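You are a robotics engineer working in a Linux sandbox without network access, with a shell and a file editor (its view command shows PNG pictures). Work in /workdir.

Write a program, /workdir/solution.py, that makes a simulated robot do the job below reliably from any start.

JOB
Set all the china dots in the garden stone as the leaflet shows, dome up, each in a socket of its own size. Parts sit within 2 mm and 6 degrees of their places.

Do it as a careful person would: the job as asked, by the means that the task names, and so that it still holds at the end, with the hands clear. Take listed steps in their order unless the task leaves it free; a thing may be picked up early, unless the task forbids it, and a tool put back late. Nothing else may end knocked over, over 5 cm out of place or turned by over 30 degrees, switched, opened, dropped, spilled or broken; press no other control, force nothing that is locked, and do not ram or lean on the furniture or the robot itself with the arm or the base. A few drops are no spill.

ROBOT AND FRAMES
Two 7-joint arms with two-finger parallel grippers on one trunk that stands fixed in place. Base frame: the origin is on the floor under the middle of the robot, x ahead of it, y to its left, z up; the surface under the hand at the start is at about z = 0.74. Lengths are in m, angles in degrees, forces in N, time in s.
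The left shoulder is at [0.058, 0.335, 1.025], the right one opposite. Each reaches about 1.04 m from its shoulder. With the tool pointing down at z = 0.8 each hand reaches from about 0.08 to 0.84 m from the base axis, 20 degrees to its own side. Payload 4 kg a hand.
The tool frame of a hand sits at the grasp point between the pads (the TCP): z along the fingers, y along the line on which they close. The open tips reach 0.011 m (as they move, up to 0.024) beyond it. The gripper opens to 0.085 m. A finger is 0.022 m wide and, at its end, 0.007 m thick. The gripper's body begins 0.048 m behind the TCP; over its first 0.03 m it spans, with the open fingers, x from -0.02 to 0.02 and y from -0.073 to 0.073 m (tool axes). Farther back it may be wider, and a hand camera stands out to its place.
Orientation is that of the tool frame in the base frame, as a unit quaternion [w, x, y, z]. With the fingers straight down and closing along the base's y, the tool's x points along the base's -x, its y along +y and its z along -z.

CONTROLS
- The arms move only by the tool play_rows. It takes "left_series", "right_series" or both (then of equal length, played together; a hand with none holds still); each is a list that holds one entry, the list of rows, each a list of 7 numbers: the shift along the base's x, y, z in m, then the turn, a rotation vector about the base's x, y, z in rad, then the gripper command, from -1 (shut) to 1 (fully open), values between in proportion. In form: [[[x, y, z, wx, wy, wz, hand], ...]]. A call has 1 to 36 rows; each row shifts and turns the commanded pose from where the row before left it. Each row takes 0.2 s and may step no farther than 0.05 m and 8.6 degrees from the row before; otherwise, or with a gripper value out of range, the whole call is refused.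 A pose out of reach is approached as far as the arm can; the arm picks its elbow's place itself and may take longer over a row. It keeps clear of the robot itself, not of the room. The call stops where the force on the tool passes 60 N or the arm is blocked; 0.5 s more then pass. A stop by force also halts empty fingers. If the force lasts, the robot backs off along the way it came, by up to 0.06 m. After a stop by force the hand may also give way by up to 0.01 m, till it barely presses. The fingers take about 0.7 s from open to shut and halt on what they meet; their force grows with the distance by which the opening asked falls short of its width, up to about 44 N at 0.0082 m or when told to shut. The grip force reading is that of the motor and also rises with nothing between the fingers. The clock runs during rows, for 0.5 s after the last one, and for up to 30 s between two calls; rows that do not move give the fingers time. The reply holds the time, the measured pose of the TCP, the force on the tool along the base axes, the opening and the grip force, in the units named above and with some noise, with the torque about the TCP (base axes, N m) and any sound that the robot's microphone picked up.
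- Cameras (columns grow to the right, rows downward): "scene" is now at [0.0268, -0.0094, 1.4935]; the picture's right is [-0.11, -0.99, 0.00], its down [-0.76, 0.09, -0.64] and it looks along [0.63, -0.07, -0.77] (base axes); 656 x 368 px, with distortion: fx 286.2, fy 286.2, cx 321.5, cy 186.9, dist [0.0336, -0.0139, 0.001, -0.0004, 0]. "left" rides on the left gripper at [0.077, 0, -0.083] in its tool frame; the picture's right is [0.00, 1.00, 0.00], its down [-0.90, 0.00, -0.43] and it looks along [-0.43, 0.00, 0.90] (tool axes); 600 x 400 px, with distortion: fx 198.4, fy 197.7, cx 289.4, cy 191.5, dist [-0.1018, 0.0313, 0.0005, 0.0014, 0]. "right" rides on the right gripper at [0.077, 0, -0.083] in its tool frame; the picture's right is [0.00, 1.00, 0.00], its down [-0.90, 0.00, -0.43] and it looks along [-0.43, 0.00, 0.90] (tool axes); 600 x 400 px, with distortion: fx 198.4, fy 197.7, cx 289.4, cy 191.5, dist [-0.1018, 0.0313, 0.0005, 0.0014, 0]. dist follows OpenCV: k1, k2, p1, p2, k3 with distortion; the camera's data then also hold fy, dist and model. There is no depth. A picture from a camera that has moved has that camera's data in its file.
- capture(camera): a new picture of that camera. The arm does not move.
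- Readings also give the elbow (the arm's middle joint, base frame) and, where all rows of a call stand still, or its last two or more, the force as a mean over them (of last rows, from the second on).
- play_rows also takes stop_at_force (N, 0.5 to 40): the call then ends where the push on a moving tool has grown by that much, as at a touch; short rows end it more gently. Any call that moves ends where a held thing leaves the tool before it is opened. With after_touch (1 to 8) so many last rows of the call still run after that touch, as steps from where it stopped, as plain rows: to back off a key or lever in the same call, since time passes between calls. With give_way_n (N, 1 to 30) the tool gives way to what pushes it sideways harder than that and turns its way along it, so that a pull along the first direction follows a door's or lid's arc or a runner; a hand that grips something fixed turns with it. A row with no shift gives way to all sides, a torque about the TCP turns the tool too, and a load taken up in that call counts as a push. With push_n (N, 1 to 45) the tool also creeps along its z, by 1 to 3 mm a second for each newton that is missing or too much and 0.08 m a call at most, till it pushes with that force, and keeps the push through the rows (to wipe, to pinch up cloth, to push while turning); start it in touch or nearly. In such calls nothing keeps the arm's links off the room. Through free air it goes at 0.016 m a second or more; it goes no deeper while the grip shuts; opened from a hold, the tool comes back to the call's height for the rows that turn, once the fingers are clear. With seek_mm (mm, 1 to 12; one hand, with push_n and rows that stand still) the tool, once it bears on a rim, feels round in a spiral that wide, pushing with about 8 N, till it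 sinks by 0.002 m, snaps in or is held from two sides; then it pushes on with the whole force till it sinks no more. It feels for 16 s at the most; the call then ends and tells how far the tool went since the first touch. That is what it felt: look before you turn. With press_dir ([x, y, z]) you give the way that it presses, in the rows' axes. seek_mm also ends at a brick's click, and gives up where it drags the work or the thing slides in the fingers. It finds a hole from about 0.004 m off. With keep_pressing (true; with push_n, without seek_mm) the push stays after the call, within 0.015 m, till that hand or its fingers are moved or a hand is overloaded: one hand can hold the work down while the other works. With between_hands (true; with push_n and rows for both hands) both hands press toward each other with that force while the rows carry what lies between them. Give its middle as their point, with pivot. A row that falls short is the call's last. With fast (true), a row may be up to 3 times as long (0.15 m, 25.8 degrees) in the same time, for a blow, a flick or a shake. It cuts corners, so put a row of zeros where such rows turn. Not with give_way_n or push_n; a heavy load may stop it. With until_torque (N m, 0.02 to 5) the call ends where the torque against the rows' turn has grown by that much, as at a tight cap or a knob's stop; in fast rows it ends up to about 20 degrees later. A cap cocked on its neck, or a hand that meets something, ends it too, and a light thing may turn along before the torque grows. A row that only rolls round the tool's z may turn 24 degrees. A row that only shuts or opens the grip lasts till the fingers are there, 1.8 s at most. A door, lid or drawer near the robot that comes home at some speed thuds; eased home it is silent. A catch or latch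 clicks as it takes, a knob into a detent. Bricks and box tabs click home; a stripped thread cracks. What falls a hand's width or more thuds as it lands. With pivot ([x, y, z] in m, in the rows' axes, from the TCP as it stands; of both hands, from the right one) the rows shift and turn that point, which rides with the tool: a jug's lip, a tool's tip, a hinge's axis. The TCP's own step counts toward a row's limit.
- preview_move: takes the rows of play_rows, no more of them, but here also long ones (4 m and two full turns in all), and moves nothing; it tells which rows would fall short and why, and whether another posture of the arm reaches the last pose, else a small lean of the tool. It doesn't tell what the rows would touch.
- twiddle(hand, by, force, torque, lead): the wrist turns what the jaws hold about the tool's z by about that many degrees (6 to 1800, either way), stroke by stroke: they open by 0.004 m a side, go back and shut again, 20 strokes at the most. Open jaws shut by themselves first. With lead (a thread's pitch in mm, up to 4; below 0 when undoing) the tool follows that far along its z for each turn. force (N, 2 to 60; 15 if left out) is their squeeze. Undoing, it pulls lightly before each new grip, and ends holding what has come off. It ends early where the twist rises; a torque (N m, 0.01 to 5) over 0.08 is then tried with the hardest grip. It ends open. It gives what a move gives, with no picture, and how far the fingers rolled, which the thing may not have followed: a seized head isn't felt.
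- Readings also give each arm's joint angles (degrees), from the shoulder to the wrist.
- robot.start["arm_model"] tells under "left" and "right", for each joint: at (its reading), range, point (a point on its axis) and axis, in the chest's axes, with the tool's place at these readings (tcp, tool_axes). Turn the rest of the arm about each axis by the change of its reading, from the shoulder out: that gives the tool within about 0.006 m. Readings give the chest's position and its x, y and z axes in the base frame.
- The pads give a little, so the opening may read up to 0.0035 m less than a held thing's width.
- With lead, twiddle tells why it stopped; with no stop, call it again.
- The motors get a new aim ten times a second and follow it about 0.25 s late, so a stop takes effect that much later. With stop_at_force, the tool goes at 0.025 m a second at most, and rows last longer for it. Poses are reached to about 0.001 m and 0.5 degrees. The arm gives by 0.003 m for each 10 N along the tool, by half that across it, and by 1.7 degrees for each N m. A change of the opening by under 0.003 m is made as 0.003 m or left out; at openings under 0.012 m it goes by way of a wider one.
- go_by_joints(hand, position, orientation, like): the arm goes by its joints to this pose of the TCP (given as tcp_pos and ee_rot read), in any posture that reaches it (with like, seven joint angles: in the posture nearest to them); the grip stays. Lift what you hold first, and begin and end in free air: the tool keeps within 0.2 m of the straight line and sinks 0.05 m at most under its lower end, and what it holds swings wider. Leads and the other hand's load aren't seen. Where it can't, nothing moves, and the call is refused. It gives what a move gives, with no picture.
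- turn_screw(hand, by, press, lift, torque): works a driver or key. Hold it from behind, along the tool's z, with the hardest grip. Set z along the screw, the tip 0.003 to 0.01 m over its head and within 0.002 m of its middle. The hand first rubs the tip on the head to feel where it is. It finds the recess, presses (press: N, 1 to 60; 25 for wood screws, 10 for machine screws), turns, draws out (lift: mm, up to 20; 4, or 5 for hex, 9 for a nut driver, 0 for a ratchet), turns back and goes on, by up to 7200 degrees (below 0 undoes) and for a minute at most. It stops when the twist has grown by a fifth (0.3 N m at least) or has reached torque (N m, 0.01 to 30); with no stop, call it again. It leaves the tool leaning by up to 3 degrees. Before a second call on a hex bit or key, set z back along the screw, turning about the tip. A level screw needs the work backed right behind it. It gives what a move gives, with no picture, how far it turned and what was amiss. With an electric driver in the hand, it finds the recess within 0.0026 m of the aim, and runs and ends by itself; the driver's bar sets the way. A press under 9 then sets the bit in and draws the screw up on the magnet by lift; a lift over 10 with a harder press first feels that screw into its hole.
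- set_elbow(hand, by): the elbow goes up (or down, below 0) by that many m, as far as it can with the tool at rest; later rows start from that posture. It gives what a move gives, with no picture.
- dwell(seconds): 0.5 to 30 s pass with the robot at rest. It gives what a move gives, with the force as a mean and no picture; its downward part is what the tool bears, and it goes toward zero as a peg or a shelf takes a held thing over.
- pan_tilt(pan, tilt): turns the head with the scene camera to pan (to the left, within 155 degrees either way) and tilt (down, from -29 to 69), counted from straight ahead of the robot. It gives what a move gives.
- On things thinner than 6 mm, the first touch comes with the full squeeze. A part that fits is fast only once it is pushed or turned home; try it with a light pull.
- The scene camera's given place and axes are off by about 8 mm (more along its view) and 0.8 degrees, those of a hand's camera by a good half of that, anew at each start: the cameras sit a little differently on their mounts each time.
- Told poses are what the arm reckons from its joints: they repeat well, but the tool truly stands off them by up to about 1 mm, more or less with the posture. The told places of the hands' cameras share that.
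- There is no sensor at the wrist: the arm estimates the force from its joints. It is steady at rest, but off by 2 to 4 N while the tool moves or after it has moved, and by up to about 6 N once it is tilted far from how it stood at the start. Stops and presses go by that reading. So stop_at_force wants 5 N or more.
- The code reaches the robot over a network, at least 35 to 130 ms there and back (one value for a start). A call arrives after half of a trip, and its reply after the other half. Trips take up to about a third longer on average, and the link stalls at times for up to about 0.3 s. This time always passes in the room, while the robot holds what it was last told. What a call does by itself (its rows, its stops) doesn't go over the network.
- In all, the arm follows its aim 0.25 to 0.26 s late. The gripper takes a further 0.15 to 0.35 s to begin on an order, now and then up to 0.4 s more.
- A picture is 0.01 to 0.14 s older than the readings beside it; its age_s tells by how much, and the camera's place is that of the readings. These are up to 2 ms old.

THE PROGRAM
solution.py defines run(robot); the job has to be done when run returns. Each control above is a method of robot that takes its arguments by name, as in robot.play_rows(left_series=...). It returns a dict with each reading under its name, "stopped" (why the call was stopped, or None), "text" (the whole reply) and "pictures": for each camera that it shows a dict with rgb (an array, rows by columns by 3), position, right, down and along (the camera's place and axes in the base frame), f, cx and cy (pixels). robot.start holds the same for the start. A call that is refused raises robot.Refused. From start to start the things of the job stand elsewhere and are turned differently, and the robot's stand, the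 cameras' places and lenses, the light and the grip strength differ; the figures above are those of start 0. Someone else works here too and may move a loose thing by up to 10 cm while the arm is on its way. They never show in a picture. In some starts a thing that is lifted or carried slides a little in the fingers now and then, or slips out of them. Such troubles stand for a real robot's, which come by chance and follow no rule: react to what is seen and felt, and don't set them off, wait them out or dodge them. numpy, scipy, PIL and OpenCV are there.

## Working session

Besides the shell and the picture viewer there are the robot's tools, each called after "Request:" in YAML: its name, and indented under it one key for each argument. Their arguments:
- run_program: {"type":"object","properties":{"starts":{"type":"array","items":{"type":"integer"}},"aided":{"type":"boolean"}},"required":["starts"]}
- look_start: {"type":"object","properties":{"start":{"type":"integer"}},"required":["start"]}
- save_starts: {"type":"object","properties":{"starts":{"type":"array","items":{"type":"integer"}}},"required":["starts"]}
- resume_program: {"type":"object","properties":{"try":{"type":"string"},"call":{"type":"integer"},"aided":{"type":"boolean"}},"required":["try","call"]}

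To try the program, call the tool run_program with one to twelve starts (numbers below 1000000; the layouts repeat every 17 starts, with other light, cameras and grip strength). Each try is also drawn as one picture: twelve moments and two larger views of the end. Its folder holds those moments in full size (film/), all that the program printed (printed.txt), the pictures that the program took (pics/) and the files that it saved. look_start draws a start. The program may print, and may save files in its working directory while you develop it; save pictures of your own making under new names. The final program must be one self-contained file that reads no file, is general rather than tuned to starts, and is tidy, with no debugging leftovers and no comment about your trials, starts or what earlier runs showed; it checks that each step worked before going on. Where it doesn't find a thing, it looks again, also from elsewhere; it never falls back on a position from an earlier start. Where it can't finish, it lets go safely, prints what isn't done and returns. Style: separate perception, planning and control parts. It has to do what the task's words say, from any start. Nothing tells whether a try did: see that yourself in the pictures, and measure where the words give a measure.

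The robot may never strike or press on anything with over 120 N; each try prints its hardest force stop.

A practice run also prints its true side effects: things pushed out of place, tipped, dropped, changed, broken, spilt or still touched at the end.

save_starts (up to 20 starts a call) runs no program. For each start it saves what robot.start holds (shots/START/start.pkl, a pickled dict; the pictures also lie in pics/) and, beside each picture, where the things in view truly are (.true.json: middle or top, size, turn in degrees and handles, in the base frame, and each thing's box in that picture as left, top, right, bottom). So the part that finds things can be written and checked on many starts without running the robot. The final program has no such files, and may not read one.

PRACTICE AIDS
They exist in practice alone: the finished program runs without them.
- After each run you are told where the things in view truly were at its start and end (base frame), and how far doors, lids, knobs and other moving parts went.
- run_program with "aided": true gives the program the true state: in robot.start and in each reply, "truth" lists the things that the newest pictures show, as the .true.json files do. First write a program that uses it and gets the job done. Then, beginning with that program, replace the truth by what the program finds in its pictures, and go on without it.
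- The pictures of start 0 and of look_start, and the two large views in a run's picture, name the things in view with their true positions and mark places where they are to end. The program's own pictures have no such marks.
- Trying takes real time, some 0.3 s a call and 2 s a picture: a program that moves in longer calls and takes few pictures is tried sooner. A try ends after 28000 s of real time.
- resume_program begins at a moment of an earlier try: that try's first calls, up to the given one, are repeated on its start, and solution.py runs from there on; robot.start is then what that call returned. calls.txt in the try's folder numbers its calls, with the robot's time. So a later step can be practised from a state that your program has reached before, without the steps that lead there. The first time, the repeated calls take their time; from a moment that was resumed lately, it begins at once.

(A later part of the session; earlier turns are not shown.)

View /workdir/runs/002_start1/pics/000_scene.png

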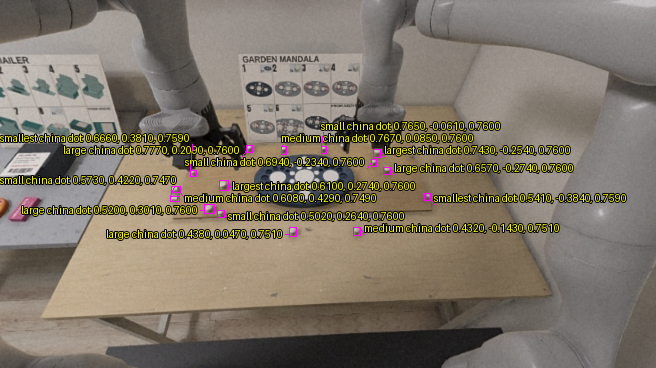

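```bash
cd /workdir; cat > tt.py <<'E'
import json,glob
for s in range(17):
    T={}
    for c in ['scene','left','right']:
        for t in json.load(open(f'shots/{s}/pics/000_{c}.true.json'))['things']:
            T[(t['name'],tuple(t['centre']))]=t
    print('START',s,len(T))
    for k,t in sorted(T.items()):
        print('  ',t['name'][:-10].ljust(9),t['centre'],t['size'],t['yaw'],t['tilt'],t['foot_top_z'],{a:b for a,b in t.items() if a not in('name','centre','size','yaw','tilt','foot_top_z','box')} or '')
E
python3 tt.py; python3 -c "
from PIL import Image
im=Image.open('shots/0/pics/000_scene.png').crop((180,40,480,240)).resize((1500,1000),Image.LANCZOS).save('/tmp/a.png')"
```

```text
START 0 16
   large     [0.615, -0.384, 0.76] [0.021, 0.021, 0.022] -91.0 0 [0.749, 0.771] 
   large     [0.632, 0.305, 0.76] [0.021, 0.021, 0.022] -92.0 0 [0.749, 0.771] 
   large     [0.724, -0.52, 0.75] [0.021, 0.021, 0.022] -7.0 93 [0.736, 0.764] 
   large     [0.816, -0.097, 0.76] [0.021, 0.021, 0.022] 9.0 0 [0.749, 0.771] 
   largest   [0.64, -0.514, 0.751] [0.024, 0.024, 0.023] 5.0 93 [0.735, 0.768] 
   largest   [0.825, 0.231, 0.76] [0.024, 0.024, 0.023] 19.0 0 [0.749, 0.772] 
   medium    [0.584, -0.501, 0.751] [0.018, 0.018, 0.022] 76.0 0 [0.74, 0.762] 
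   medium    [0.704, 0.332, 0.749] [0.018, 0.018, 0.022] -176.0 90 [0.736, 0.761] 
   medium    [0.729, 0.124, 0.76] [0.018, 0.018, 0.022] -90.0 0 [0.749, 0.771] 
   medium    [0.754, -0.299, 0.76] [0.018, 0.018, 0.022] -101.0 0 [0.749, 0.771] 
   small     [0.487, -0.023, 0.751] [0.015, 0.015, 0.021] 161.0 0 [0.74, 0.761] 
   small     [0.576, 0.18, 0.76] [0.015, 0.015, 0.021] -104.0 0 [0.749, 0.77] 
   small     [0.671, -0.306, 0.76] [0.015, 0.015, 0.021] -90.0 0 [0.749, 0.77] 
   small     [0.738, -0.461, 0.76] [0.015, 0.015, 0.021] -113.0 0 [0.749, 0.77] 
   smallest  [0.579, -0.285, 0.759] [0.013, 0.013, 0.021] 30.0 0 [0.749, 0.77] 
   smallest  [0.769, 0.194, 0.759] [0.013, 0.013, 0.021] -136.0 0 [0.749, 0.77] 
START 1 16
   large     [0.438, 0.047, 0.751] [0.021, 0.021, 0.022] 157.0 0 [0.74, 0.762] 
   large     [0.52, 0.301, 0.76] [0.021, 0.021, 0.022] -45.0 0 [0.749, 0.771] 
   large     [0.657, -0.274, 0.76] [0.021, 0.021, 0.022] 59.0 0 [0.749, 0.771] 
   large     [0.777, 0.209, 0.76] [0.021, 0.021, 0.022] -125.0 0 [0.749, 0.771] 
   largest   [0.61, 0.274, 0.76] [0.024, 0.024, 0.023] 8.0 0 [0.749, 0.772] 
   largest   [0.743, -0.254, 0.76] [0.024, 0.024, 0.023] 25.0 0 [0.749, 0.772] 
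   medium    [0.432, -0.143, 0.751] [0.018, 0.018, 0.022] -40.0 0 [0.74, 0.762] 
   medium    [0.608, 0.429, 0.749] [0.018, 0.018, 0.022] 6.0 90 [0.736, 0.761] 
   medium    [0.767, 0.085, 0.76] [0.018, 0.018, 0.022] -91.0 0 [0.749, 0.771] 
   medium    [0.776, -0.133, 0.76] [0.018, 0.018, 0.022] -71.0 0 [0.749, 0.771] 
   small     [0.502, 0.264, 0.76] [0.015, 0.015, 0.021] 105.0 0 [0.749, 0.77] 
   small     [0.573, 0.422, 0.747] [0.015, 0.015, 0.021] -180.0 90 [0.739, 0.756] 
   small     [0.694, -0.234, 0.76] [0.015, 0.015, 0.021] 146.0 0 [0.749, 0.77] 
   small     [0.765, -0.061, 0.76] [0.015, 0.015, 0.021] 124.0 0 [0.749, 0.77] 
   smallest  [0.541, -0.384, 0.759] [0.013, 0.013, 0.021] -177.0 0 [0.749, 0.77] 
   smallest  [0.666, 0.381, 0.759] [0.013, 0.013, 0.021] 142.0 0 [0.749, 0.77] 
START 2 16
   large     [0.381, -0.193, 0.751] [0.021, 0.021, 0.022] -79.0 0 [0.74, 0.762] 
   large     [0.406, 0.022, 0.751] [0.021, 0.021, 0.022] -86.0 0 [0.74, 0.762] 
   large     [0.717, -0.016, 0.76] [0.021, 0.021, 0.022] -89.0 0 [0.749, 0.771] 
   large     [0.726, -0.28, 0.76] [0.021, 0.021, 0.022] -62.0 0 [0.749, 0.771] 
   largest   [0.581, 0.225, 0.76] [0.024, 0.024, 0.023] 26.0 0 [0.749, 0.772] 
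   largest   [0.685, -0.437, 0.76] [0.024, 0.024, 0.023] 18.0 0 [0.749, 0.772] 
   medium    [0.405, -0.248, 0.751] [0.018, 0.018, 0.022] 148.0 0 [0.74, 0.762] 
   medium    [0.608, 0.155, 0.76] [0.018, 0.018, 0.022] -161.0 0 [0.749, 0.771] 
   medium    [0.635, 0.336, 0.76] [0.018, 0.018, 0.022] -105.0 0 [0.749, 0.771] 
   medium    [0.656, -0.239, 0.76] [0.018, 0.018, 0.022] 158.0 0 [0.749, 0.771] 
   small     [0.405, -0.015, 0.751] [0.015, 0.015, 0.021] 16.0 0 [0.74, 0.761] 
   small     [0.483, 0.337, 0.76] [0.015, 0.015, 0.021] 86.0 0 [0.749, 0.77] 
   small     [0.649, -0.392, 0.76] [0.015, 0.015, 0.021] -154.0 0 [0.749, 0.77] 
   small     [0.726, -0.19, 0.76] [0.015, 0.015, 0.021] -85.0 0 [0.749, 0.77] 
   smallest  [0.543, -0.344, 0.759] [0.013, 0.013, 0.021] -132.0 0 [0.749, 0.77] 
   smallest  [0.634, 0.197, 0.759] [0.013, 0.013, 0.021] -141.0 0 [0.749, 0.77] 
START 3 16
   large     [0.294, -0.237, 0.751] [0.021, 0.021, 0.022] 59.0 0 [0.74, 0.762] 
   large     [0.479, 0.21, 0.76] [0.021, 0.021, 0.022] 123.0 0 [0.749, 0.771] 
   large     [0.585, -0.318, 0.76] [0.021, 0.021, 0.022] -103.0 0 [0.749, 0.771] 
   large     [0.666, 0.112, 0.76] [0.021, 0.021, 0.022] -34.0 0 [0.749, 0.771] 
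   largest   [0.555, -0.406, 0.76] [0.024, 0.024, 0.023] -166.0 0 [0.749, 0.772] 
   largest   [0.575, 0.161, 0.76] [0.024, 0.024, 0.023] -148.0 0 [0.749, 0.772] 
   medium    [0.452, -0.468, 0.76] [0.018, 0.018, 0.022] 57.0 0 [0.749, 0.771] 
   medium    [0.629, 0.124, 0.76] [0.018, 0.018, 0.022] -90.0 0 [0.749, 0.771] 
   medium    [0.643, 0.304, 0.76] [0.018, 0.018, 0.022] -93.0 0 [0.749, 0.771] 
   medium    [0.713, -0.154, 0.76] [0.018, 0.018, 0.022] 69.0 0 [0.749, 0.771] 
   small     [0.502, 0.304, 0.76] [0.015, 0.015, 0.021] -49.0 0 [0.749, 0.77] 
   small     [0.511, 0.11, 0.76] [0.015, 0.015, 0.021] -88.0 0 [0.749, 0.77] 
   small     [0.686, -0.356, 0.76] [0.015, 0.015, 0.021] -177.0 0 [0.749, 0.77] 
   small     [0.706, -0.295, 0.76] [0.015, 0.015, 0.021] 64.0 0 [0.749, 0.77] 
   smallest  [0.515, -0.37, 0.759] [0.013, 0.013, 0.021] -96.0 0 [0.749, 0.77] 
   smallest  [0.571, 0.303, 0.759] [0.013, 0.013, 0.021] 79.0 0 [0.749, 0.77] 
START 4 16
   large     [0.471, 0.057, 0.751] [0.021, 0.021, 0.022] -99.0 0 [0.74, 0.762] 
   large     [0.476, 0.395, 0.75] [0.021, 0.021, 0.022] -87.0 90 [0.738, 0.762] 
   large     [0.621, 0.224, 0.76] [0.021, 0.021, 0.022] -90.0 0 [0.749, 0.771] 
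   large     [0.672, -0.224, 0.76] [0.021, 0.021, 0.022] 174.0 0 [0.749, 0.771] 
   largest   [0.692, -0.348, 0.76] [0.024, 0.024, 0.023] 144.0 0 [0.749, 0.772] 
   largest   [0.709, 0.238, 0.76] [0.024, 0.024, 0.023] -47.0 0 [0.749, 0.772] 
   medium    [0.546, -0.222, 0.76] [0.018, 0.018, 0.022] -147.0 0 [0.749, 0.771] 
   medium    [0.714, -0.2, 0.76] [0.018, 0.018, 0.022] -18.0 0 [0.749, 0.771] 
   medium    [0.734, 0.335, 0.76] [0.018, 0.018, 0.022] -41.0 0 [0.749, 0.771] 
   medium    [0.767, 0.192, 0.76] [0.018, 0.018, 0.022] 173.0 0 [0.749, 0.771] 
   small     [0.387, 0.19, 0.751] [0.015, 0.015, 0.021] 175.0 0 [0.74, 0.761] 
   small     [0.403, 0.258, 0.751] [0.015, 0.015, 0.021] 142.0 0 [0.74, 0.761] 
   small     [0.616, -0.185, 0.76] [0.015, 0.015, 0.021] 14.0 0 [0.749, 0.77] 
   small     [0.76, -0.309, 0.76] [0.015, 0.015, 0.021] 163.0 0 [0.749, 0.77] 
   smallest  [0.595, -0.274, 0.759] [0.013, 0.013, 0.021] 44.0 0 [0.749, 0.77] 
   smallest  [0.637, 0.358, 0.759] [0.013, 0.013, 0.021] 159.0 0 [0.749, 0.77] 
START 5 16
   large     [0.527, -0.209, 0.76] [0.021, 0.021, 0.022] -137.0 0 [0.749, 0.771] 
   large     [0.557, 0.368, 0.76] [0.021, 0.021, 0.022] 71.0 0 [0.749, 0.771] 
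   large     [0.66, -0.28, 0.76] [0.021, 0.021, 0.022] -127.0 0 [0.749, 0.771] 
   large     [0.76, 0.195, 0.76] [0.021, 0.021, 0.022] 107.0 0 [0.749, 0.771] 
   largest   [0.689, 0.432, 0.76] [0.024, 0.024, 0.023] -93.0 0 [0.749, 0.772] 
   largest   [0.755, -0.252, 0.76] [0.024, 0.024, 0.023] -85.0 0 [0.749, 0.772] 
   medium    [0.569, -0.355, 0.749] [0.018, 0.018, 0.022] 1.0 90 [0.736, 0.761] 
   medium    [0.679, 0.274, 0.76] [0.018, 0.018, 0.022] -90.0 0 [0.749, 0.771] 
   medium    [0.738, 0.282, 0.76] [0.018, 0.018, 0.022] -47.0 0 [0.749, 0.771] 
   medium    [0.778, 0.008, 0.76] [0.018, 0.018, 0.022] 151.0 0 [0.749, 0.771] 
   small     [0.48, 0.354, 0.747] [0.015, 0.015, 0.021] -99.0 92 [0.737, 0.758] 
   small     [0.573, 0.424, 0.76] [0.015, 0.015, 0.021] 72.0 0 [0.749, 0.77] 
   small     [0.612, -0.294, 0.76] [0.015, 0.015, 0.021] -24.0 0 [0.749, 0.77] 
   small     [0.77, -0.045, 0.76] [0.015, 0.015, 0.021] 22.0 0 [0.749, 0.77] 
   smallest  [0.459, -0.22, 0.75] [0.013, 0.013, 0.021] -116.0 0 [0.74, 0.761] 
   smallest  [0.738, 0.316, 0.759] [0.013, 0.013, 0.021] -71.0 0 [0.749, 0.77] 
START 6 16
   large     [0.389, -0.192, 0.751] [0.021, 0.021, 0.022] -157.0 0 [0.74, 0.762] 
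   large     [0.497, 0.374, 0.76] [0.021, 0.021, 0.022] -126.0 0 [0.749, 0.771] 
   large     [0.571, 0.274, 0.76] [0.021, 0.021, 0.022] -90.0 0 [0.749, 0.771] 
   large     [0.678, -0.273, 0.76] [0.021, 0.021, 0.022] 152.0 0 [0.749, 0.771] 
   largest   [0.595, -0.277, 0.76] [0.024, 0.024, 0.023] 57.0 0 [0.749, 0.772] 
   largest   [0.688, 0.292, 0.76] [0.024, 0.024, 0.023] -164.0 0 [0.749, 0.772] 
   medium    [0.417, -0.25, 0.751] [0.018, 0.018, 0.022] 34.0 0 [0.74, 0.762] 
   medium    [0.649, -0.134, 0.76] [0.018, 0.018, 0.022] -99.0 0 [0.749, 0.771] 
   medium    [0.659, 0.426, 0.76] [0.018, 0.018, 0.022] -90.0 0 [0.749, 0.771] 
   medium    [0.707, 0.212, 0.76] [0.018, 0.018, 0.022] 138.0 0 [0.749, 0.771] 
   small     [0.355, 0.07, 0.751] [0.015, 0.015, 0.021] -82.0 0 [0.74, 0.761] 
   small     [0.434, 0.397, 0.747] [0.015, 0.015, 0.021] -91.0 90 [0.739, 0.756] 
   small     [0.71, -0.129, 0.76] [0.015, 0.015, 0.021] -33.0 0 [0.749, 0.77] 
   small     [0.717, -0.201, 0.76] [0.015, 0.015, 0.021] -161.0 0 [0.749, 0.77] 
   smallest  [0.524, -0.351, 0.75] [0.013, 0.013, 0.021] -3.0 0 [0.74, 0.761] 
   smallest  [0.684, 0.329, 0.759] [0.013, 0.013, 0.021] 146.0 0 [0.749, 0.77] 
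START 7 16
   large     [0.377, -0.15, 0.751] [0.021, 0.021, 0.022] 88.0 0 [0.74, 0.762] 
   large     [0.461, 0.028, 0.751] [0.021, 0.021, 0.022] -167.0 0 [0.74, 0.762] 
   large     [0.691, -0.358, 0.76] [0.021, 0.021, 0.022] -55.0 0 [0.749, 0.771] 
   large     [0.755, 0.186, 0.76] [0.021, 0.021, 0.022] -99.0 0 [0.749, 0.771] 
   largest   [0.621, 0.34, 0.76] [0.024, 0.024, 0.023] -90.0 0 [0.749, 0.772] 
   largest   [0.777, -0.323, 0.76] [0.024, 0.024, 0.023] -173.0 0 [0.749, 0.772] 
   medium    [0.525, -0.318, 0.76] [0.018, 0.018, 0.022] -173.0 0 [0.749, 0.771] 
   medium    [0.662, -0.192, 0.76] [0.018, 0.018, 0.022] 77.0 0 [0.749, 0.771] 
   medium    [0.732, 0.325, 0.76] [0.018, 0.018, 0.022] -179.0 0 [0.749, 0.771] 
   medium    [0.736, 0.227, 0.76] [0.018, 0.018, 0.022] 109.0 0 [0.749, 0.771] 
   small     [0.409, 0.344, 0.751] [0.015, 0.015, 0.021] -114.0 0 [0.74, 0.761] 
   small     [0.442, -0.11, 0.751] [0.015, 0.015, 0.021] -8.0 0 [0.74, 0.761] 
   small     [0.759, -0.247, 0.76] [0.015, 0.015, 0.021] 129.0 0 [0.749, 0.77] 
   small     [0.775, 0.045, 0.76] [0.015, 0.015, 0.021] 54.0 0 [0.749, 0.77] 
   smallest  [0.51, -0.385, 0.759] [0.013, 0.013, 0.021] 76.0 0 [0.749, 0.77] 
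   smallest  [0.621, 0.282, 0.759] [0.013, 0.013, 0.021] 18.0 0 [0.749, 0.77] 
START 8 16
   large     [0.296, -0.247, 0.751] [0.021, 0.021, 0.022] 26.0 0 [0.74, 0.762] 
   large     [0.466, 0.353, 0.76] [0.021, 0.021, 0.022] 33.0 0 [0.749, 0.771] 
   large     [0.66, -0.415, 0.76] [0.021, 0.021, 0.022] 28.0 0 [0.749, 0.771] 
   large     [0.703, 0.085, 0.76] [0.021, 0.021, 0.022] -84.0 0 [0.749, 0.771] 
   largest   [0.646, -0.319, 0.76] [0.024, 0.024, 0.023] 26.0 0 [0.749, 0.772] 
   largest   [0.684, 0.306, 0.76] [0.024, 0.024, 0.023] -66.0 0 [0.749, 0.772] 
   medium    [0.47, -0.407, 0.76] [0.018, 0.018, 0.022] -171.0 0 [0.749, 0.771] 
   medium    [0.563, 0.161, 0.76] [0.018, 0.018, 0.022] 125.0 0 [0.749, 0.771] 
   medium    [0.691, 0.152, 0.76] [0.018, 0.018, 0.022] 62.0 0 [0.749, 0.771] 
   medium    [0.725, -0.051, 0.76] [0.018, 0.018, 0.022] 174.0 0 [0.749, 0.771] 
   small     [0.39, 0.233, 0.751] [0.015, 0.015, 0.021] -157.0 0 [0.74, 0.761] 
   small     [0.43, 0.183, 0.747] [0.015, 0.015, 0.021] 91.0 92 [0.737, 0.758] 
   small     [0.581, -0.312, 0.76] [0.015, 0.015, 0.021] 69.0 0 [0.749, 0.77] 
   small     [0.688, -0.233, 0.76] [0.015, 0.015, 0.021] 157.0 0 [0.749, 0.77] 
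   smallest  [0.543, -0.451, 0.75] [0.013, 0.013, 0.021] 10.0 0 [0.74, 0.761] 
   smallest  [0.663, 0.21, 0.759] [0.013, 0.013, 0.021] 148.0 0 [0.749, 0.77] 
START 9 16
   large     [0.476, -0.202, 0.75] [0.021, 0.021, 0.022] 89.0 90 [0.738, 0.762] 
   large     [0.504, 0.299, 0.76] [0.021, 0.021, 0.022] 110.0 0 [0.749, 0.771] 
   large     [0.622, 0.209, 0.76] [0.021, 0.021, 0.022] -90.0 0 [0.749, 0.771] 
   large     [0.657, -0.375, 0.76] [0.021, 0.021, 0.022] -122.0 0 [0.749, 0.771] 
   largest   [0.617, 0.385, 0.76] [0.024, 0.024, 0.023] -13.0 0 [0.749, 0.772] 
   largest   [0.654, -0.264, 0.76] [0.024, 0.024, 0.023] 48.0 0 [0.749, 0.772] 
   medium    [0.55, -0.413, 0.748] [0.018, 0.018, 0.022] 175.0 92 [0.736, 0.76] 
   medium    [0.634, 0.247, 0.76] [0.018, 0.018, 0.022] 31.0 0 [0.749, 0.771] 
   medium    [0.729, -0.184, 0.76] [0.018, 0.018, 0.022] 154.0 0 [0.749, 0.771] 
   medium    [0.763, 0.17, 0.76] [0.018, 0.018, 0.022] 113.0 0 [0.749, 0.771] 
   small     [0.446, 0.35, 0.751] [0.015, 0.015, 0.021] -174.0 0 [0.74, 0.761] 
   small     [0.455, 0.284, 0.751] [0.015, 0.015, 0.021] -155.0 0 [0.74, 0.761] 
   small     [0.674, -0.188, 0.76] [0.015, 0.015, 0.021] 44.0 0 [0.749, 0.77] 
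   small     [0.746, -0.31, 0.76] [0.015, 0.015, 0.021] -116.0 0 [0.749, 0.77] 
   smallest  [0.528, -0.272, 0.759] [0.013, 0.013, 0.021] 160.0 0 [0.749, 0.77] 
   smallest  [0.712, 0.342, 0.759] [0.013, 0.013, 0.021] 36.0 0 [0.749, 0.77] 
START 10 16
   large     [0.521, -0.41, 0.76] [0.021, 0.021, 0.022] -16.0 0 [0.749, 0.771] 
   large     [0.529, 0.26, 0.76] [0.021, 0.021, 0.022] -72.0 0 [0.749, 0.771] 
   large     [0.635, -0.392, 0.76] [0.021, 0.021, 0.022] -85.0 0 [0.749, 0.771] 
   large     [0.77, 0.165, 0.76] [0.021, 0.021, 0.022] 74.0 0 [0.749, 0.771] 
   largest   [0.715, 0.237, 0.76] [0.024, 0.024, 0.023] -37.0 0 [0.749, 0.772] 
   largest   [0.749, -0.284, 0.76] [0.024, 0.024, 0.023] -8.0 0 [0.749, 0.772] 
   medium    [0.452, -0.081, 0.751] [0.018, 0.018, 0.022] 24.0 0 [0.74, 0.762] 
   medium    [0.658, -0.243, 0.76] [0.018, 0.018, 0.022] 102.0 0 [0.749, 0.771] 
   medium    [0.67, 0.196, 0.76] [0.018, 0.018, 0.022] -22.0 0 [0.749, 0.771] 
   medium    [0.713, 0.168, 0.76] [0.018, 0.018, 0.022] -66.0 0 [0.749, 0.771] 
   small     [0.404, 0.08, 0.751] [0.015, 0.015, 0.021] 4.0 0 [0.74, 0.761] 
   small     [0.445, -0.009, 0.751] [0.015, 0.015, 0.021] -136.0 0 [0.74, 0.761] 
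   small     [0.74, -0.334, 0.76] [0.015, 0.015, 0.021] 51.0 0 [0.749, 0.77] 
   small     [0.769, -0.233, 0.76] [0.015, 0.015, 0.021] -73.0 0 [0.749, 0.77] 
   smallest  [0.438, -0.387, 0.75] [0.013, 0.013, 0.021] -95.0 0 [0.74, 0.761] 
   smallest  [0.734, 0.274, 0.759] [0.013, 0.013, 0.021] 168.0 0 [0.749, 0.77] 
START 11 16
   large     [0.375, 0.158, 0.751] [0.021, 0.021, 0.022] 41.0 0 [0.74, 0.762] 
   large     [0.421, -0.292, 0.751] [0.021, 0.021, 0.022] -116.0 0 [0.74, 0.762] 
   large     [0.672, -0.335, 0.76] [0.021, 0.021, 0.022] 98.0 0 [0.749, 0.771] 
   large     [0.711, 0.141, 0.76] [0.021, 0.021, 0.022] -161.0 0 [0.749, 0.771] 
   largest   [0.633, 0.38, 0.751] [0.024, 0.024, 0.023] 174.0 93 [0.735, 0.768] 
   largest   [0.718, -0.353, 0.76] [0.024, 0.024, 0.023] -124.0 0 [0.749, 0.772] 
   medium    [0.49, -0.461, 0.748] [0.018, 0.018, 0.022] -8.0 92 [0.736, 0.76] 
   medium    [0.59, 0.368, 0.751] [0.018, 0.018, 0.022] -100.0 0 [0.74, 0.762] 
   medium    [0.717, 0.033, 0.76] [0.018, 0.018, 0.022] -64.0 0 [0.749, 0.771] 
   medium    [0.722, -0.19, 0.76] [0.018, 0.018, 0.022] 9.0 0 [0.749, 0.771] 
   small     [0.456, 0.176, 0.76] [0.015, 0.015, 0.021] 140.0 0 [0.749, 0.77] 
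   small     [0.461, 0.336, 0.76] [0.015, 0.015, 0.021] -94.0 0 [0.749, 0.77] 
   small     [0.571, -0.256, 0.76] [0.015, 0.015, 0.021] -90.0 0 [0.749, 0.77] 
   small     [0.647, -0.44, 0.76] [0.015, 0.015, 0.021] -176.0 0 [0.749, 0.77] 
   smallest  [0.342, -0.315, 0.75] [0.013, 0.013, 0.021] -35.0 0 [0.74, 0.761] 
   smallest  [0.722, 0.216, 0.759] [0.013, 0.013, 0.021] -146.0 0 [0.749, 0.77] 
START 12 16
   large     [0.562, 0.101, 0.76] [0.021, 0.021, 0.022] -134.0 0 [0.749, 0.771] 
   large     [0.588, -0.508, 0.76] [0.021, 0.021, 0.022] 114.0 0 [0.749, 0.771] 
   large     [0.611, -0.35, 0.76] [0.021, 0.021, 0.022] -60.0 0 [0.749, 0.771] 
   large     [0.621, 0.074, 0.76] [0.021, 0.021, 0.022] -90.0 0 [0.749, 0.771] 
   largest   [0.68, 0.279, 0.752] [0.024, 0.024, 0.023] 180.0 90 [0.738, 0.766] 
   largest   [0.759, -0.368, 0.76] [0.024, 0.024, 0.023] -114.0 0 [0.749, 0.772] 
   medium    [0.545, -0.34, 0.76] [0.018, 0.018, 0.022] 94.0 0 [0.749, 0.771] 
   medium    [0.679, -0.356, 0.76] [0.018, 0.018, 0.022] -90.0 0 [0.749, 0.771] 
   medium    [0.748, 0.075, 0.76] [0.018, 0.018, 0.022] -58.0 0 [0.749, 0.771] 
   medium    [0.764, 0.155, 0.76] [0.018, 0.018, 0.022] 46.0 0 [0.749, 0.771] 
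   small     [0.518, 0.146, 0.76] [0.015, 0.015, 0.021] -179.0 0 [0.749, 0.77] 
   small     [0.56, 0.232, 0.76] [0.015, 0.015, 0.021] -27.0 0 [0.749, 0.77] 
   small     [0.663, -0.537, 0.76] [0.015, 0.015, 0.021] 2.0 0 [0.749, 0.77] 
   small     [0.763, -0.171, 0.76] [0.015, 0.015, 0.021] -141.0 0 [0.749, 0.77] 
   smallest  [0.524, -0.433, 0.759] [0.013, 0.013, 0.021] 146.0 0 [0.749, 0.77] 
   smallest  [0.608, 0.142, 0.759] [0.013, 0.013, 0.021] 36.0 0 [0.749, 0.77] 
START 13 16
   large     [0.472, -0.298, 0.76] [0.021, 0.021, 0.022] -122.0 0 [0.749, 0.771] 
   large     [0.493, 0.349, 0.76] [0.021, 0.021, 0.022] 65.0 0 [0.749, 0.771] 
   large     [0.612, -0.37, 0.76] [0.021, 0.021, 0.022] 123.0 0 [0.749, 0.771] 
   large     [0.722, 0.228, 0.76] [0.021, 0.021, 0.022] -20.0 0 [0.749, 0.771] 
   largest   [0.557, -0.241, 0.76] [0.024, 0.024, 0.023] 166.0 0 [0.749, 0.772] 
   largest   [0.708, 0.318, 0.76] [0.024, 0.024, 0.023] 5.0 0 [0.749, 0.772] 
   medium    [0.48, -0.353, 0.76] [0.018, 0.018, 0.022] -150.0 0 [0.749, 0.771] 
   medium    [0.66, 0.212, 0.76] [0.018, 0.018, 0.022] -177.0 0 [0.749, 0.771] 
   medium    [0.693, 0.398, 0.76] [0.018, 0.018, 0.022] -49.0 0 [0.749, 0.771] 
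   medium    [0.704, -0.16, 0.76] [0.018, 0.018, 0.022] -125.0 0 [0.749, 0.771] 
   small     [0.455, 0.406, 0.76] [0.015, 0.015, 0.021] 0.0 0 [0.749, 0.77] 
   small     [0.47, 0.199, 0.76] [0.015, 0.015, 0.021] -170.0 0 [0.749, 0.77] 
   small     [0.555, -0.342, 0.76] [0.015, 0.015, 0.021] -163.0 0 [0.749, 0.77] 
   small     [0.711, -0.096, 0.76] [0.015, 0.015, 0.021] 56.0 0 [0.749, 0.77] 
   smallest  [0.394, -0.119, 0.75] [0.013, 0.013, 0.021] 58.0 0 [0.74, 0.761] 
   smallest  [0.554, 0.336, 0.759] [0.013, 0.013, 0.021] 136.0 0 [0.749, 0.77] 
START 14 16
   large     [0.503, -0.451, 0.76] [0.021, 0.021, 0.022] -112.0 0 [0.749, 0.771] 
   large     [0.519, 0.243, 0.76] [0.021, 0.021, 0.022] 71.0 0 [0.749, 0.771] 
   large     [0.559, -0.462, 0.76] [0.021, 0.021, 0.022] 118.0 0 [0.749, 0.771] 
   large     [0.724, 0.002, 0.76] [0.021, 0.021, 0.022] 151.0 0 [0.749, 0.771] 
   largest   [0.694, 0.165, 0.76] [0.024, 0.024, 0.023] 149.0 0 [0.749, 0.772] 
   largest   [0.705, -0.464, 0.76] [0.024, 0.024, 0.023] -109.0 0 [0.749, 0.772] 
   medium    [0.483, -0.513, 0.749] [0.018, 0.018, 0.022] 180.0 90 [0.736, 0.761] 
   medium    [0.652, 0.107, 0.76] [0.018, 0.018, 0.022] 88.0 0 [0.749, 0.771] 
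   medium    [0.695, 0.252, 0.76] [0.018, 0.018, 0.022] -37.0 0 [0.749, 0.771] 
   medium    [0.725, -0.179, 0.76] [0.018, 0.018, 0.022] 1.0 0 [0.749, 0.771] 
   small     [0.424, 0.19, 0.747] [0.015, 0.015, 0.021] -92.0 90 [0.737, 0.758] 
   small     [0.462, 0.1, 0.76] [0.015, 0.015, 0.021] -130.0 0 [0.749, 0.77] 
   small     [0.718, -0.272, 0.76] [0.015, 0.015, 0.021] 140.0 0 [0.749, 0.77] 
   small     [0.728, -0.327, 0.76] [0.015, 0.015, 0.021] -59.0 0 [0.749, 0.77] 
   smallest  [0.403, -0.031, 0.75] [0.013, 0.013, 0.021] -75.0 0 [0.74, 0.761] 
   smallest  [0.653, 0.193, 0.759] [0.013, 0.013, 0.021] 115.0 0 [0.749, 0.77] 
START 15 16
   large     [0.551, 0.238, 0.76] [0.021, 0.021, 0.022] 134.0 0 [0.749, 0.771] 
   large     [0.579, -0.319, 0.76] [0.021, 0.021, 0.022] 116.0 0 [0.749, 0.771] 
   large     [0.715, 0.103, 0.76] [0.021, 0.021, 0.022] 28.0 0 [0.749, 0.771] 
   large     [0.751, -0.451, 0.76] [0.021, 0.021, 0.022] -173.0 0 [0.749, 0.771] 
   largest   [0.704, -0.444, 0.76] [0.024, 0.024, 0.023] -128.0 0 [0.749, 0.772] 
   largest   [0.754, 0.214, 0.76] [0.024, 0.024, 0.023] -95.0 0 [0.749, 0.772] 
   medium    [0.579, -0.383, 0.76] [0.018, 0.018, 0.022] 165.0 0 [0.749, 0.771] 
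   medium    [0.707, 0.195, 0.76] [0.018, 0.018, 0.022] -86.0 0 [0.749, 0.771] 
   medium    [0.755, -0.296, 0.76] [0.018, 0.018, 0.022] 74.0 0 [0.749, 0.771] 
   medium    [0.764, 0.065, 0.76] [0.018, 0.018, 0.022] -79.0 0 [0.749, 0.771] 
   small     [0.415, 0.071, 0.751] [0.015, 0.015, 0.021] 142.0 0 [0.74, 0.761] 
   small     [0.541, 0.326, 0.747] [0.015, 0.015, 0.021] 171.0 90 [0.737, 0.758] 
   small     [0.622, -0.361, 0.76] [0.015, 0.015, 0.021] 81.0 0 [0.749, 0.77] 
   small     [0.771, -0.102, 0.76] [0.015, 0.015, 0.021] -11.0 0 [0.749, 0.77] 
   smallest  [0.442, -0.216, 0.75] [0.013, 0.013, 0.021] 94.0 0 [0.74, 0.761] 
   smallest  [0.753, 0.134, 0.759] [0.013, 0.013, 0.021] -101.0 0 [0.749, 0.77] 
START 16 16
   large     [0.425, -0.071, 0.751] [0.021, 0.021, 0.022] 130.0 0 [0.74, 0.762] 
   large     [0.558, 0.241, 0.76] [0.021, 0.021, 0.022] -94.0 0 [0.749, 0.771] 
   large     [0.621, 0.224, 0.76] [0.021, 0.021, 0.022] -90.0 0 [0.749, 0.771] 
   large     [0.654, -0.268, 0.76] [0.021, 0.021, 0.022] -84.0 0 [0.749, 0.771] 
   largest   [0.706, 0.344, 0.76] [0.024, 0.024, 0.023] -161.0 0 [0.749, 0.772] 
   largest   [0.74, -0.215, 0.76] [0.024, 0.024, 0.023] -155.0 0 [0.749, 0.772] 
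   medium    [0.531, -0.37, 0.76] [0.018, 0.018, 0.022] 83.0 0 [0.749, 0.771] 
   medium    [0.636, -0.195, 0.76] [0.018, 0.018, 0.022] 147.0 0 [0.749, 0.771] 
   medium    [0.643, 0.388, 0.76] [0.018, 0.018, 0.022] -79.0 0 [0.749, 0.771] 
   medium    [0.722, 0.226, 0.76] [0.018, 0.018, 0.022] -116.0 0 [0.749, 0.771] 
   small     [0.429, 0.13, 0.751] [0.015, 0.015, 0.021] -113.0 0 [0.74, 0.761] 
   small     [0.55, 0.386, 0.76] [0.015, 0.015, 0.021] 103.0 0 [0.749, 0.77] 
   small     [0.681, -0.219, 0.76] [0.015, 0.015, 0.021] -10.0 0 [0.749, 0.77] 
   small     [0.755, -0.134, 0.76] [0.015, 0.015, 0.021] 14.0 0 [0.749, 0.77] 
   smallest  [0.581, -0.381, 0.759] [0.013, 0.013, 0.021] -40.0 0 [0.749, 0.77] 
   smallest  [0.777, 0.359, 0.759] [0.013, 0.013, 0.021] -171.0 0 [0.749, 0.77] 
```

View /tmp/a.png

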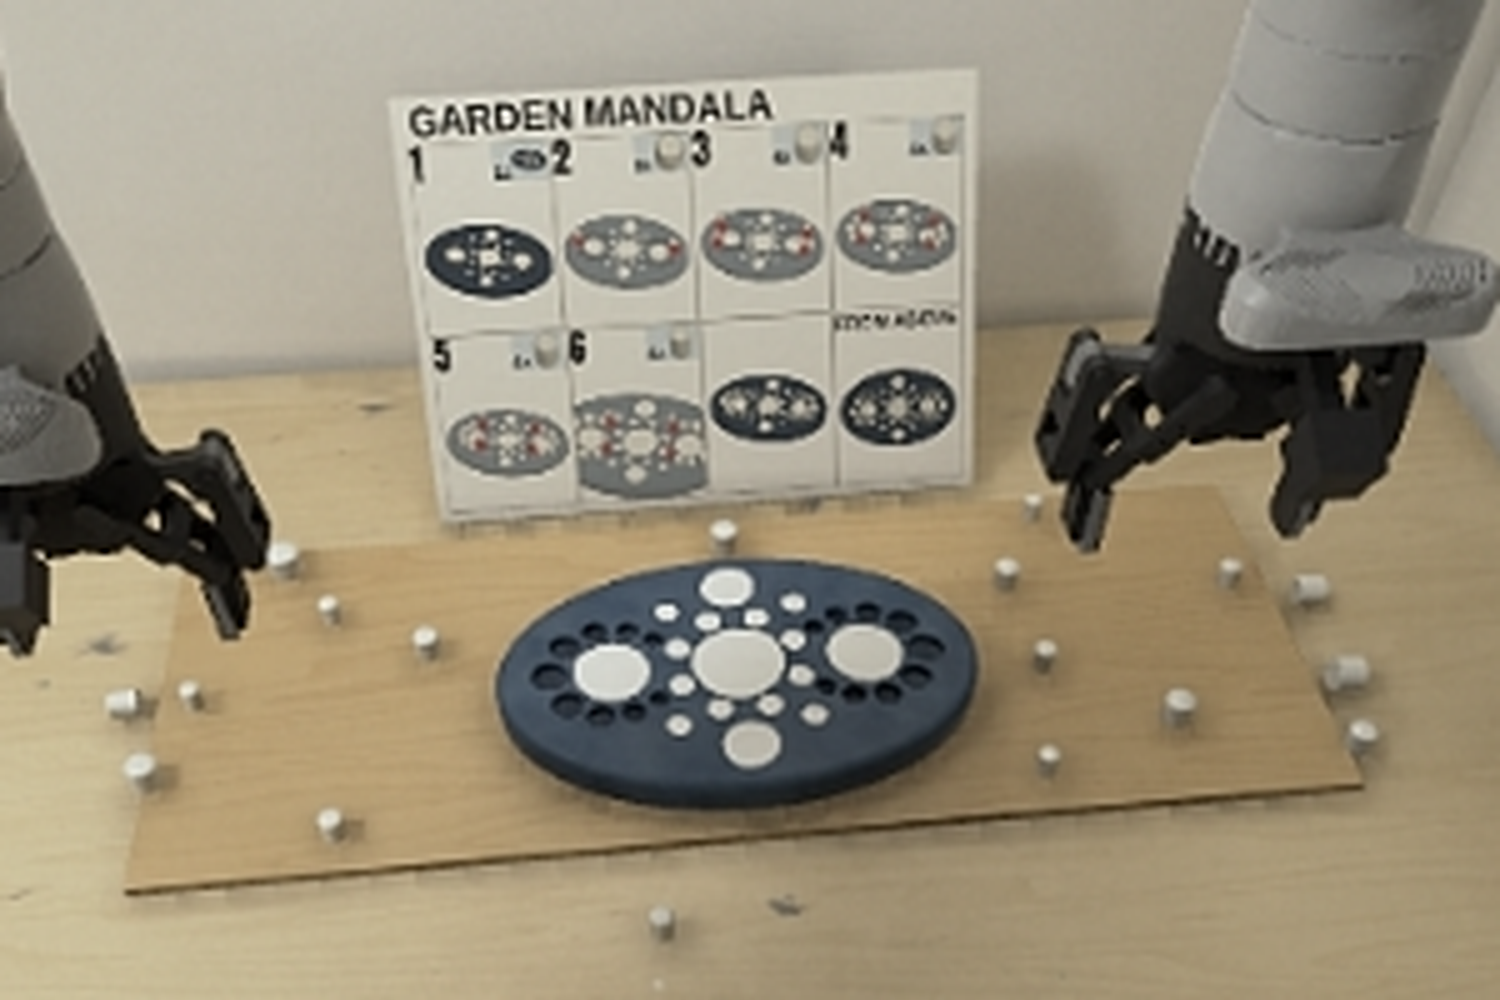

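```bash
cd /workdir; mkdir -p dev; cat > dev/base.py <<'E'
import numpy as np, cv2, pickle, time
from scipy.spatial.transform import Rotation as Rot
DOWN=np.diag([-1.,1.,-1.])
def q2R(q): return Rot.from_quat([q[1],q[2],q[3],q[0]]).as_matrix()
def rz(a): return Rot.from_euler('z',a,degrees=True).as_matrix()
def ry(a): return Rot.from_euler('y',a,degrees=True).as_matrix()
def rx(a): return Rot.from_euler('x',a,degrees=True).as_matrix()
class R:
    def __init__(s,robot):
        s.r=robot; s.last=robot.start; s.g={'left':1.,'right':1.}; s.log=[]
    def pose(s,h): return np.array(s.last[h+'_tcp_pos']),q2R(s.last[h+'_ee_rot'])
    def move(s,h,p,Rm=None,g=None,step=0.04,hold=1,**kw):
        p0,R0=s.pose(h)
        if Rm is None: Rm=R0
        if g is not None: s.g[h]=g
        d=np.array(p)-p0; w=Rot.from_matrix(Rm@R0.T).as_rotvec()
        n=int(max(1,np.ceil(np.linalg.norm(d)/step),np.ceil(np.degrees(np.linalg.norm(w))/8)))
        rows=[[*(d/n),*(w/n),s.g[h]]]*n+[[0]*6+[s.g[h]]]*hold
        rows=[[float(x) for x in r] for r in rows]
        while rows:
            s.last=s.r.play_rows(**{h+'_series':[rows[:36]]},**kw); rows=rows[36:]
        pp,RR=s.pose(h)
        print(h,'to',np.round(p,4),'err',np.round((pp-p)*1e3,1),round(np.degrees(Rot.from_matrix(RR@Rm.T).magnitude()),2),s.last['stopped'],s.last[h+'_contact_force'],s.last[h+'_opening'],list(s.last.get('pictures',{})),s.last['clock'])
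        return s.last
    def cap(s,c,tag=''):
        r=s.r.capture(camera=c); r['tag']=tag; r['cam']=c; s.log.append(r); return r
    def save(s,n='log.pkl'): pickle.dump(s.log,open(n,'wb'))
E
cat > dev/e1.py <<'E'
def run(robot):
    a=R(robot)
    print([m for m in dir(robot) if not m.startswith('_')])
    a.move('right',[0.66,-0.09,0.93],DOWN); r=a.cap('right')
    print({k:v for k,v in r.items() if k!='pictures'})
    a.move('right',[0.66,-0.18,0.86],DOWN); a.cap('right')
    a.move('right',[0.68,-0.18,0.82],DOWN); a.cap('right')
    a.move('right',[0.66,-0.0,0.82],DOWN); a.cap('right')
    a.move('right',[0.70,-0.10,0.90],ry(-45)@DOWN); a.cap('right')
    a.move('right',[0.80,-0.03,0.93],ry(-50)@DOWN); a.cap('right')
    a.move('right',[0.80,-0.17,0.93],ry(-50)@DOWN); a.cap('right')
    a.move('right',[0.80,-0.17,0.85],ry(-45)@DOWN); a.cap('right')
    a.move('right',[0.80,-0.03,0.85],ry(-45)@DOWN); a.cap('right')
    a.move('right',[0.66,-0.2,0.88],DOWN)
    a.move('right',[0.64,-0.514,0.86],DOWN); a.cap('right')
    a.move('right',[0.64,-0.514,0.80],DOWN); a.cap('right')
    a.move('right',[0.615,-0.384,0.80],DOWN); a.cap('right')
    a.move('right',[0.615,-0.384,0.80],DOWN,g=-0.5,hold=6); a.cap('right')
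    a.move('right',[0.615,-0.384,0.80],DOWN,g=-1,hold=6); a.cap('right')
    a.save()
E
cat dev/base.py dev/e1.py > solution.py
python3 - <<'E'
import pickle,numpy as np,cv2
d=pickle.load(open('shots/0/start.pkl','rb'));p=d['pictures']['scene']
def hit(u,v,z):
    K=np.array([[p['f'],0,p['cx']],[0,p['fy'],p['cy']],[0,0,1]])
    x,y=cv2.undistortPoints(np.array([[[u,v]]],float),K,p['dist'])[0,0]
    r=x*p['right']+y*p['down']+p['along'];return p['position']+r*(z-p['position'][2])/r[2]
for u,v,z in [(739,660,.78),(497,685,.77),(977,660,.77),(443,520,.75),(972,485,.75),(127,890,.749),(1361,785,.749),(1215,487,.749)]:
    print(hit(180+u/5-.5,40+v/5-.5,z))
E
```

```text
[ 0.68081473 -0.10348396  0.78      ]
[0.68557979 0.06091416 0.77      ]
[ 0.67150526 -0.26731462  0.77      ]
[0.87976534 0.10092862 0.75      ]
[ 0.8740771  -0.31386884  0.75      ]
[0.55986926 0.29248344 0.749     ]
[ 0.55277406 -0.49785114  0.749     ]
[ 0.8507227 -0.5031813  0.749    ]
```

Request:
run_program:
  starts: [0]

```text
start 0: the program ran to its end; ended at 30 s after 29 calls; force stops 0; side effects: none; picture: runs/003_start0/film.png
truly, at the start (base frame, m): largest china dot middle [0.825, 0.231, 0.76], turned 19.0 degrees; largest china dot middle [0.64, -0.514, 0.751], turned 5.0 degrees; large china dot middle [0.632, 0.305, 0.76], turned -92.0 degrees; large china dot middle [0.816, -0.097, 0.76], turned 9.0 degrees; large china dot middle [0.724, -0.52, 0.75], turned -7.0 degrees; large china dot middle [0.615, -0.384, 0.76], turned -91.0 degrees; medium china dot middle [0.754, -0.299, 0.76], turned -101.0 degrees; medium china dot middle [0.584, -0.501, 0.751], turned 76.0 degrees; medium china dot middle [0.729, 0.124, 0.76], turned -90.0 degrees;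 medium china dot middle [0.704, 0.332, 0.749], turned -176.0 degrees; small china dot middle [0.738, -0.461, 0.76], turned -113.0 degrees; small china dot middle [0.671, -0.306, 0.76], turned -90.0 degrees; small china dot middle [0.576, 0.18, 0.76], turned -104.0 degrees; small china dot middle [0.487, -0.023, 0.751], turned 161.0 degrees; smallest china dot middle [0.579, -0.285, 0.759], turned 30.0 degrees; smallest china dot middle [0.769, 0.194, 0.759], turned -136.0 degrees
truly, at the end (base frame, m): largest china dot middle [0.825, 0.231, 0.76], turned 19.0 degrees; largest china dot middle [0.64, -0.514, 0.751], turned 5.0 degrees; large china dot middle [0.632, 0.305, 0.76], turned -92.0 degrees; large china dot middle [0.816, -0.097, 0.76], turned 9.0 degrees; large china dot middle [0.724, -0.52, 0.75], turned -7.0 degrees; large china dot middle [0.615, -0.384, 0.76], turned -91.0 degrees; medium china dot middle [0.754, -0.299, 0.76], turned -101.0 degrees; medium china dot middle [0.584, -0.501, 0.751], turned 76.0 degrees; medium china dot middle [0.729, 0.124, 0.76], turned -90.0 degrees; medium china dot middle [0.704, 0.332, 0.749], turned -176.0 degrees; small china dot middle [0.738, -0.461, 0.76], turned -113.0 degrees; small china dot middle [0.671, -0.306, 0.76], turned -90.0 degrees; small china dot middle [0.576, 0.18, 0.76], turned -104.0 degrees; small china dot middle [0.487, -0.023, 0.751], turned 161.0 degrees; smallest china dot middle [0.579, -0.285, 0.759], turned 30.0 degrees; smallest china dot middle [0.769, 0.194, 0.759], turned -136.0 degrees
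['Refused', 'start']
right to [ 0.66 -0.09  0.93] err [-0.6 -0.3 -1. ] 0.28 None [0.0, -0.5, -0.9] 0.0851 [] 2.4
{'stopped': None, 'text': 'taken', 'taken': '', 'tag': '', 'cam': 'right'}
right to [ 0.66 -0.18  0.86] err [-0.4  0.1  0.5] 0.43 None [0.0, -0.2, -0.2] 0.0851 [] 4.1
right to [ 0.68 -0.18  0.82] err [ 0.8  0.4 -0.4] 0.41 None [-0.6, -0.9, -0.5] 0.0851 [] 5.5
right to [ 0.66 -0.    0.82] err [-0.5 -0.1  0.6] 0.34 None [0.0, -0.9, -0.8] 0.0851 [] 7.5
right to [ 0.7 -0.1  0.9] err [-0.3 -0.6  0. ] 0.21 None [0.2, -0.6, 0.3] 0.0851 [] 10.0
right to [ 0.8  -0.03  0.93] err [ 0.4  0.1 -0.2] 0.17 None [-1.7, -1.1, 1.6] 0.0851 [] 11.8
right to [ 0.8  -0.17  0.93] err [-0.3 -0.4  0.6] 0.37 None [-0.2, 1.5, -0.8] 0.0851 [] 13.6
right to [ 0.8  -0.17  0.85] err [ 0.1  0.5 -0.6] 0.26 None [0.0, 0.0, 0.5] 0.0851 [] 15.2
right to [ 0.8  -0.03  0.85] err [-0.1  0.4 -0.2] 0.25 None [0.7, 0.5, -0.9] 0.0851 [] 17.0
right to [ 0.66 -0.2   0.88] err [ 0.5 -0.5  0.5] 0.28 None [0.5, -1.0, -1.2] 0.0851 [] 19.2
right to [ 0.64  -0.514  0.86 ] err [-0.5 -0.2 -0.9] 0.16 None [0.9, -0.2, -0.7] 0.0851 [] 21.9
right to [ 0.64  -0.514  0.8  ] err [ 0.2  0.2 -0.6] 0.43 None [0.3, -0.7, 0.8] 0.0851 [] 23.3
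right to [ 0.615 -0.384  0.8  ] err [-0.3  0.5  0.8] 0.47 None [0.2, -0.7, 0.5] 0.0851 [] 25.1
right to [ 0.615 -0.384  0.8  ] err [ 0.4 -0.9  0.1] 0.26 None [0.8, 0.1, 0.7] 0.0216 [] 27.5
right to [ 0.615 -0.384  0.8  ] err [ 0.4 -0.2  0.2] 0.26 None [0.3, -0.5, 0.2] 0.0 [] 29.7
```

```bash
cd /workdir; ls runs/003_start0 runs/003_start0/pics | tr '\n' ' '; cat runs/003_start0/calls.txt | head -8 | cut -c1-300; cat > dev/mont.py <<'E'
import sys
from PIL import Image
out=sys.argv[1]; cols=int(sys.argv[2]); sc=float(sys.argv[3]); ims=[Image.open(f).convert('RGB') for f in sys.argv[4:]]
w,h=int(ims[0].width*sc),int(ims[0].height*sc)
M=Image.new('RGB',(w*cols,h*((len(ims)+cols-1)//cols)))
for i,im in enumerate(ims): M.paste(im.resize((w,h),Image.LANCZOS),(w*(i%cols),h*(i//cols)))
M.save(out)
E
f=(runs/003_start0/pics/*right.png); echo ${f[@]}
```

```text
runs/003_start0: calls.txt film film.png log.pkl pics printed.txt solution.py  runs/003_start0/pics: 000_left.json 000_left.png 000_right.json 000_right.png 000_scene.json 000_scene.png 002_right.json 002_right.png 004_right.json 004_right.png 007_right.json 007_right.png 009_right.json 009_right.png 011_right.json 011_right.png 014_right.json 014_right.png 016_right.json 016_right.png 018_right.json 018_right.png 021_right.json 021_right.png 024_right.json 024_right.png 027_right.json 027_right.png 029_right.json 029_right.png 031_right.json 031_right.png 034_right.json 034_right.png 1 2.4 s play_rows
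2 2.5 s capture
3 4.1 s play_rows
4 4.2 s capture
5 5.5 s play_rows
6 5.6 s capture
7 7.5 s play_rows
8 7.6 s capture
runs/003_start0/pics/000_right.png runs/003_start0/pics/002_right.png runs/003_start0/pics/004_right.png runs/003_start0/pics/007_right.png runs/003_start0/pics/009_right.png runs/003_start0/pics/011_right.png runs/003_start0/pics/014_right.png runs/003_start0/pics/016_right.png runs/003_start0/pics/018_right.png runs/003_start0/pics/021_right.png runs/003_start0/pics/024_right.png runs/003_start0/pics/027_right.png runs/003_start0/pics/029_right.png runs/003_start0/pics/031_right.png runs/003_start0/pics/034_right.png
```

```bash
cd /workdir; f=(runs/003_start0/pics/*right.png); python3 dev/mont.py /tmp/a.png 2 1.5 ${f[@]:1:4};  python3 dev/mont.py /tmp/b.png 2 1.5 ${f[@]:6:4}; python3 dev/mont.py /tmp/c.png 2 1.5 ${f[@]:11:4}
```

```text
(no output)
```

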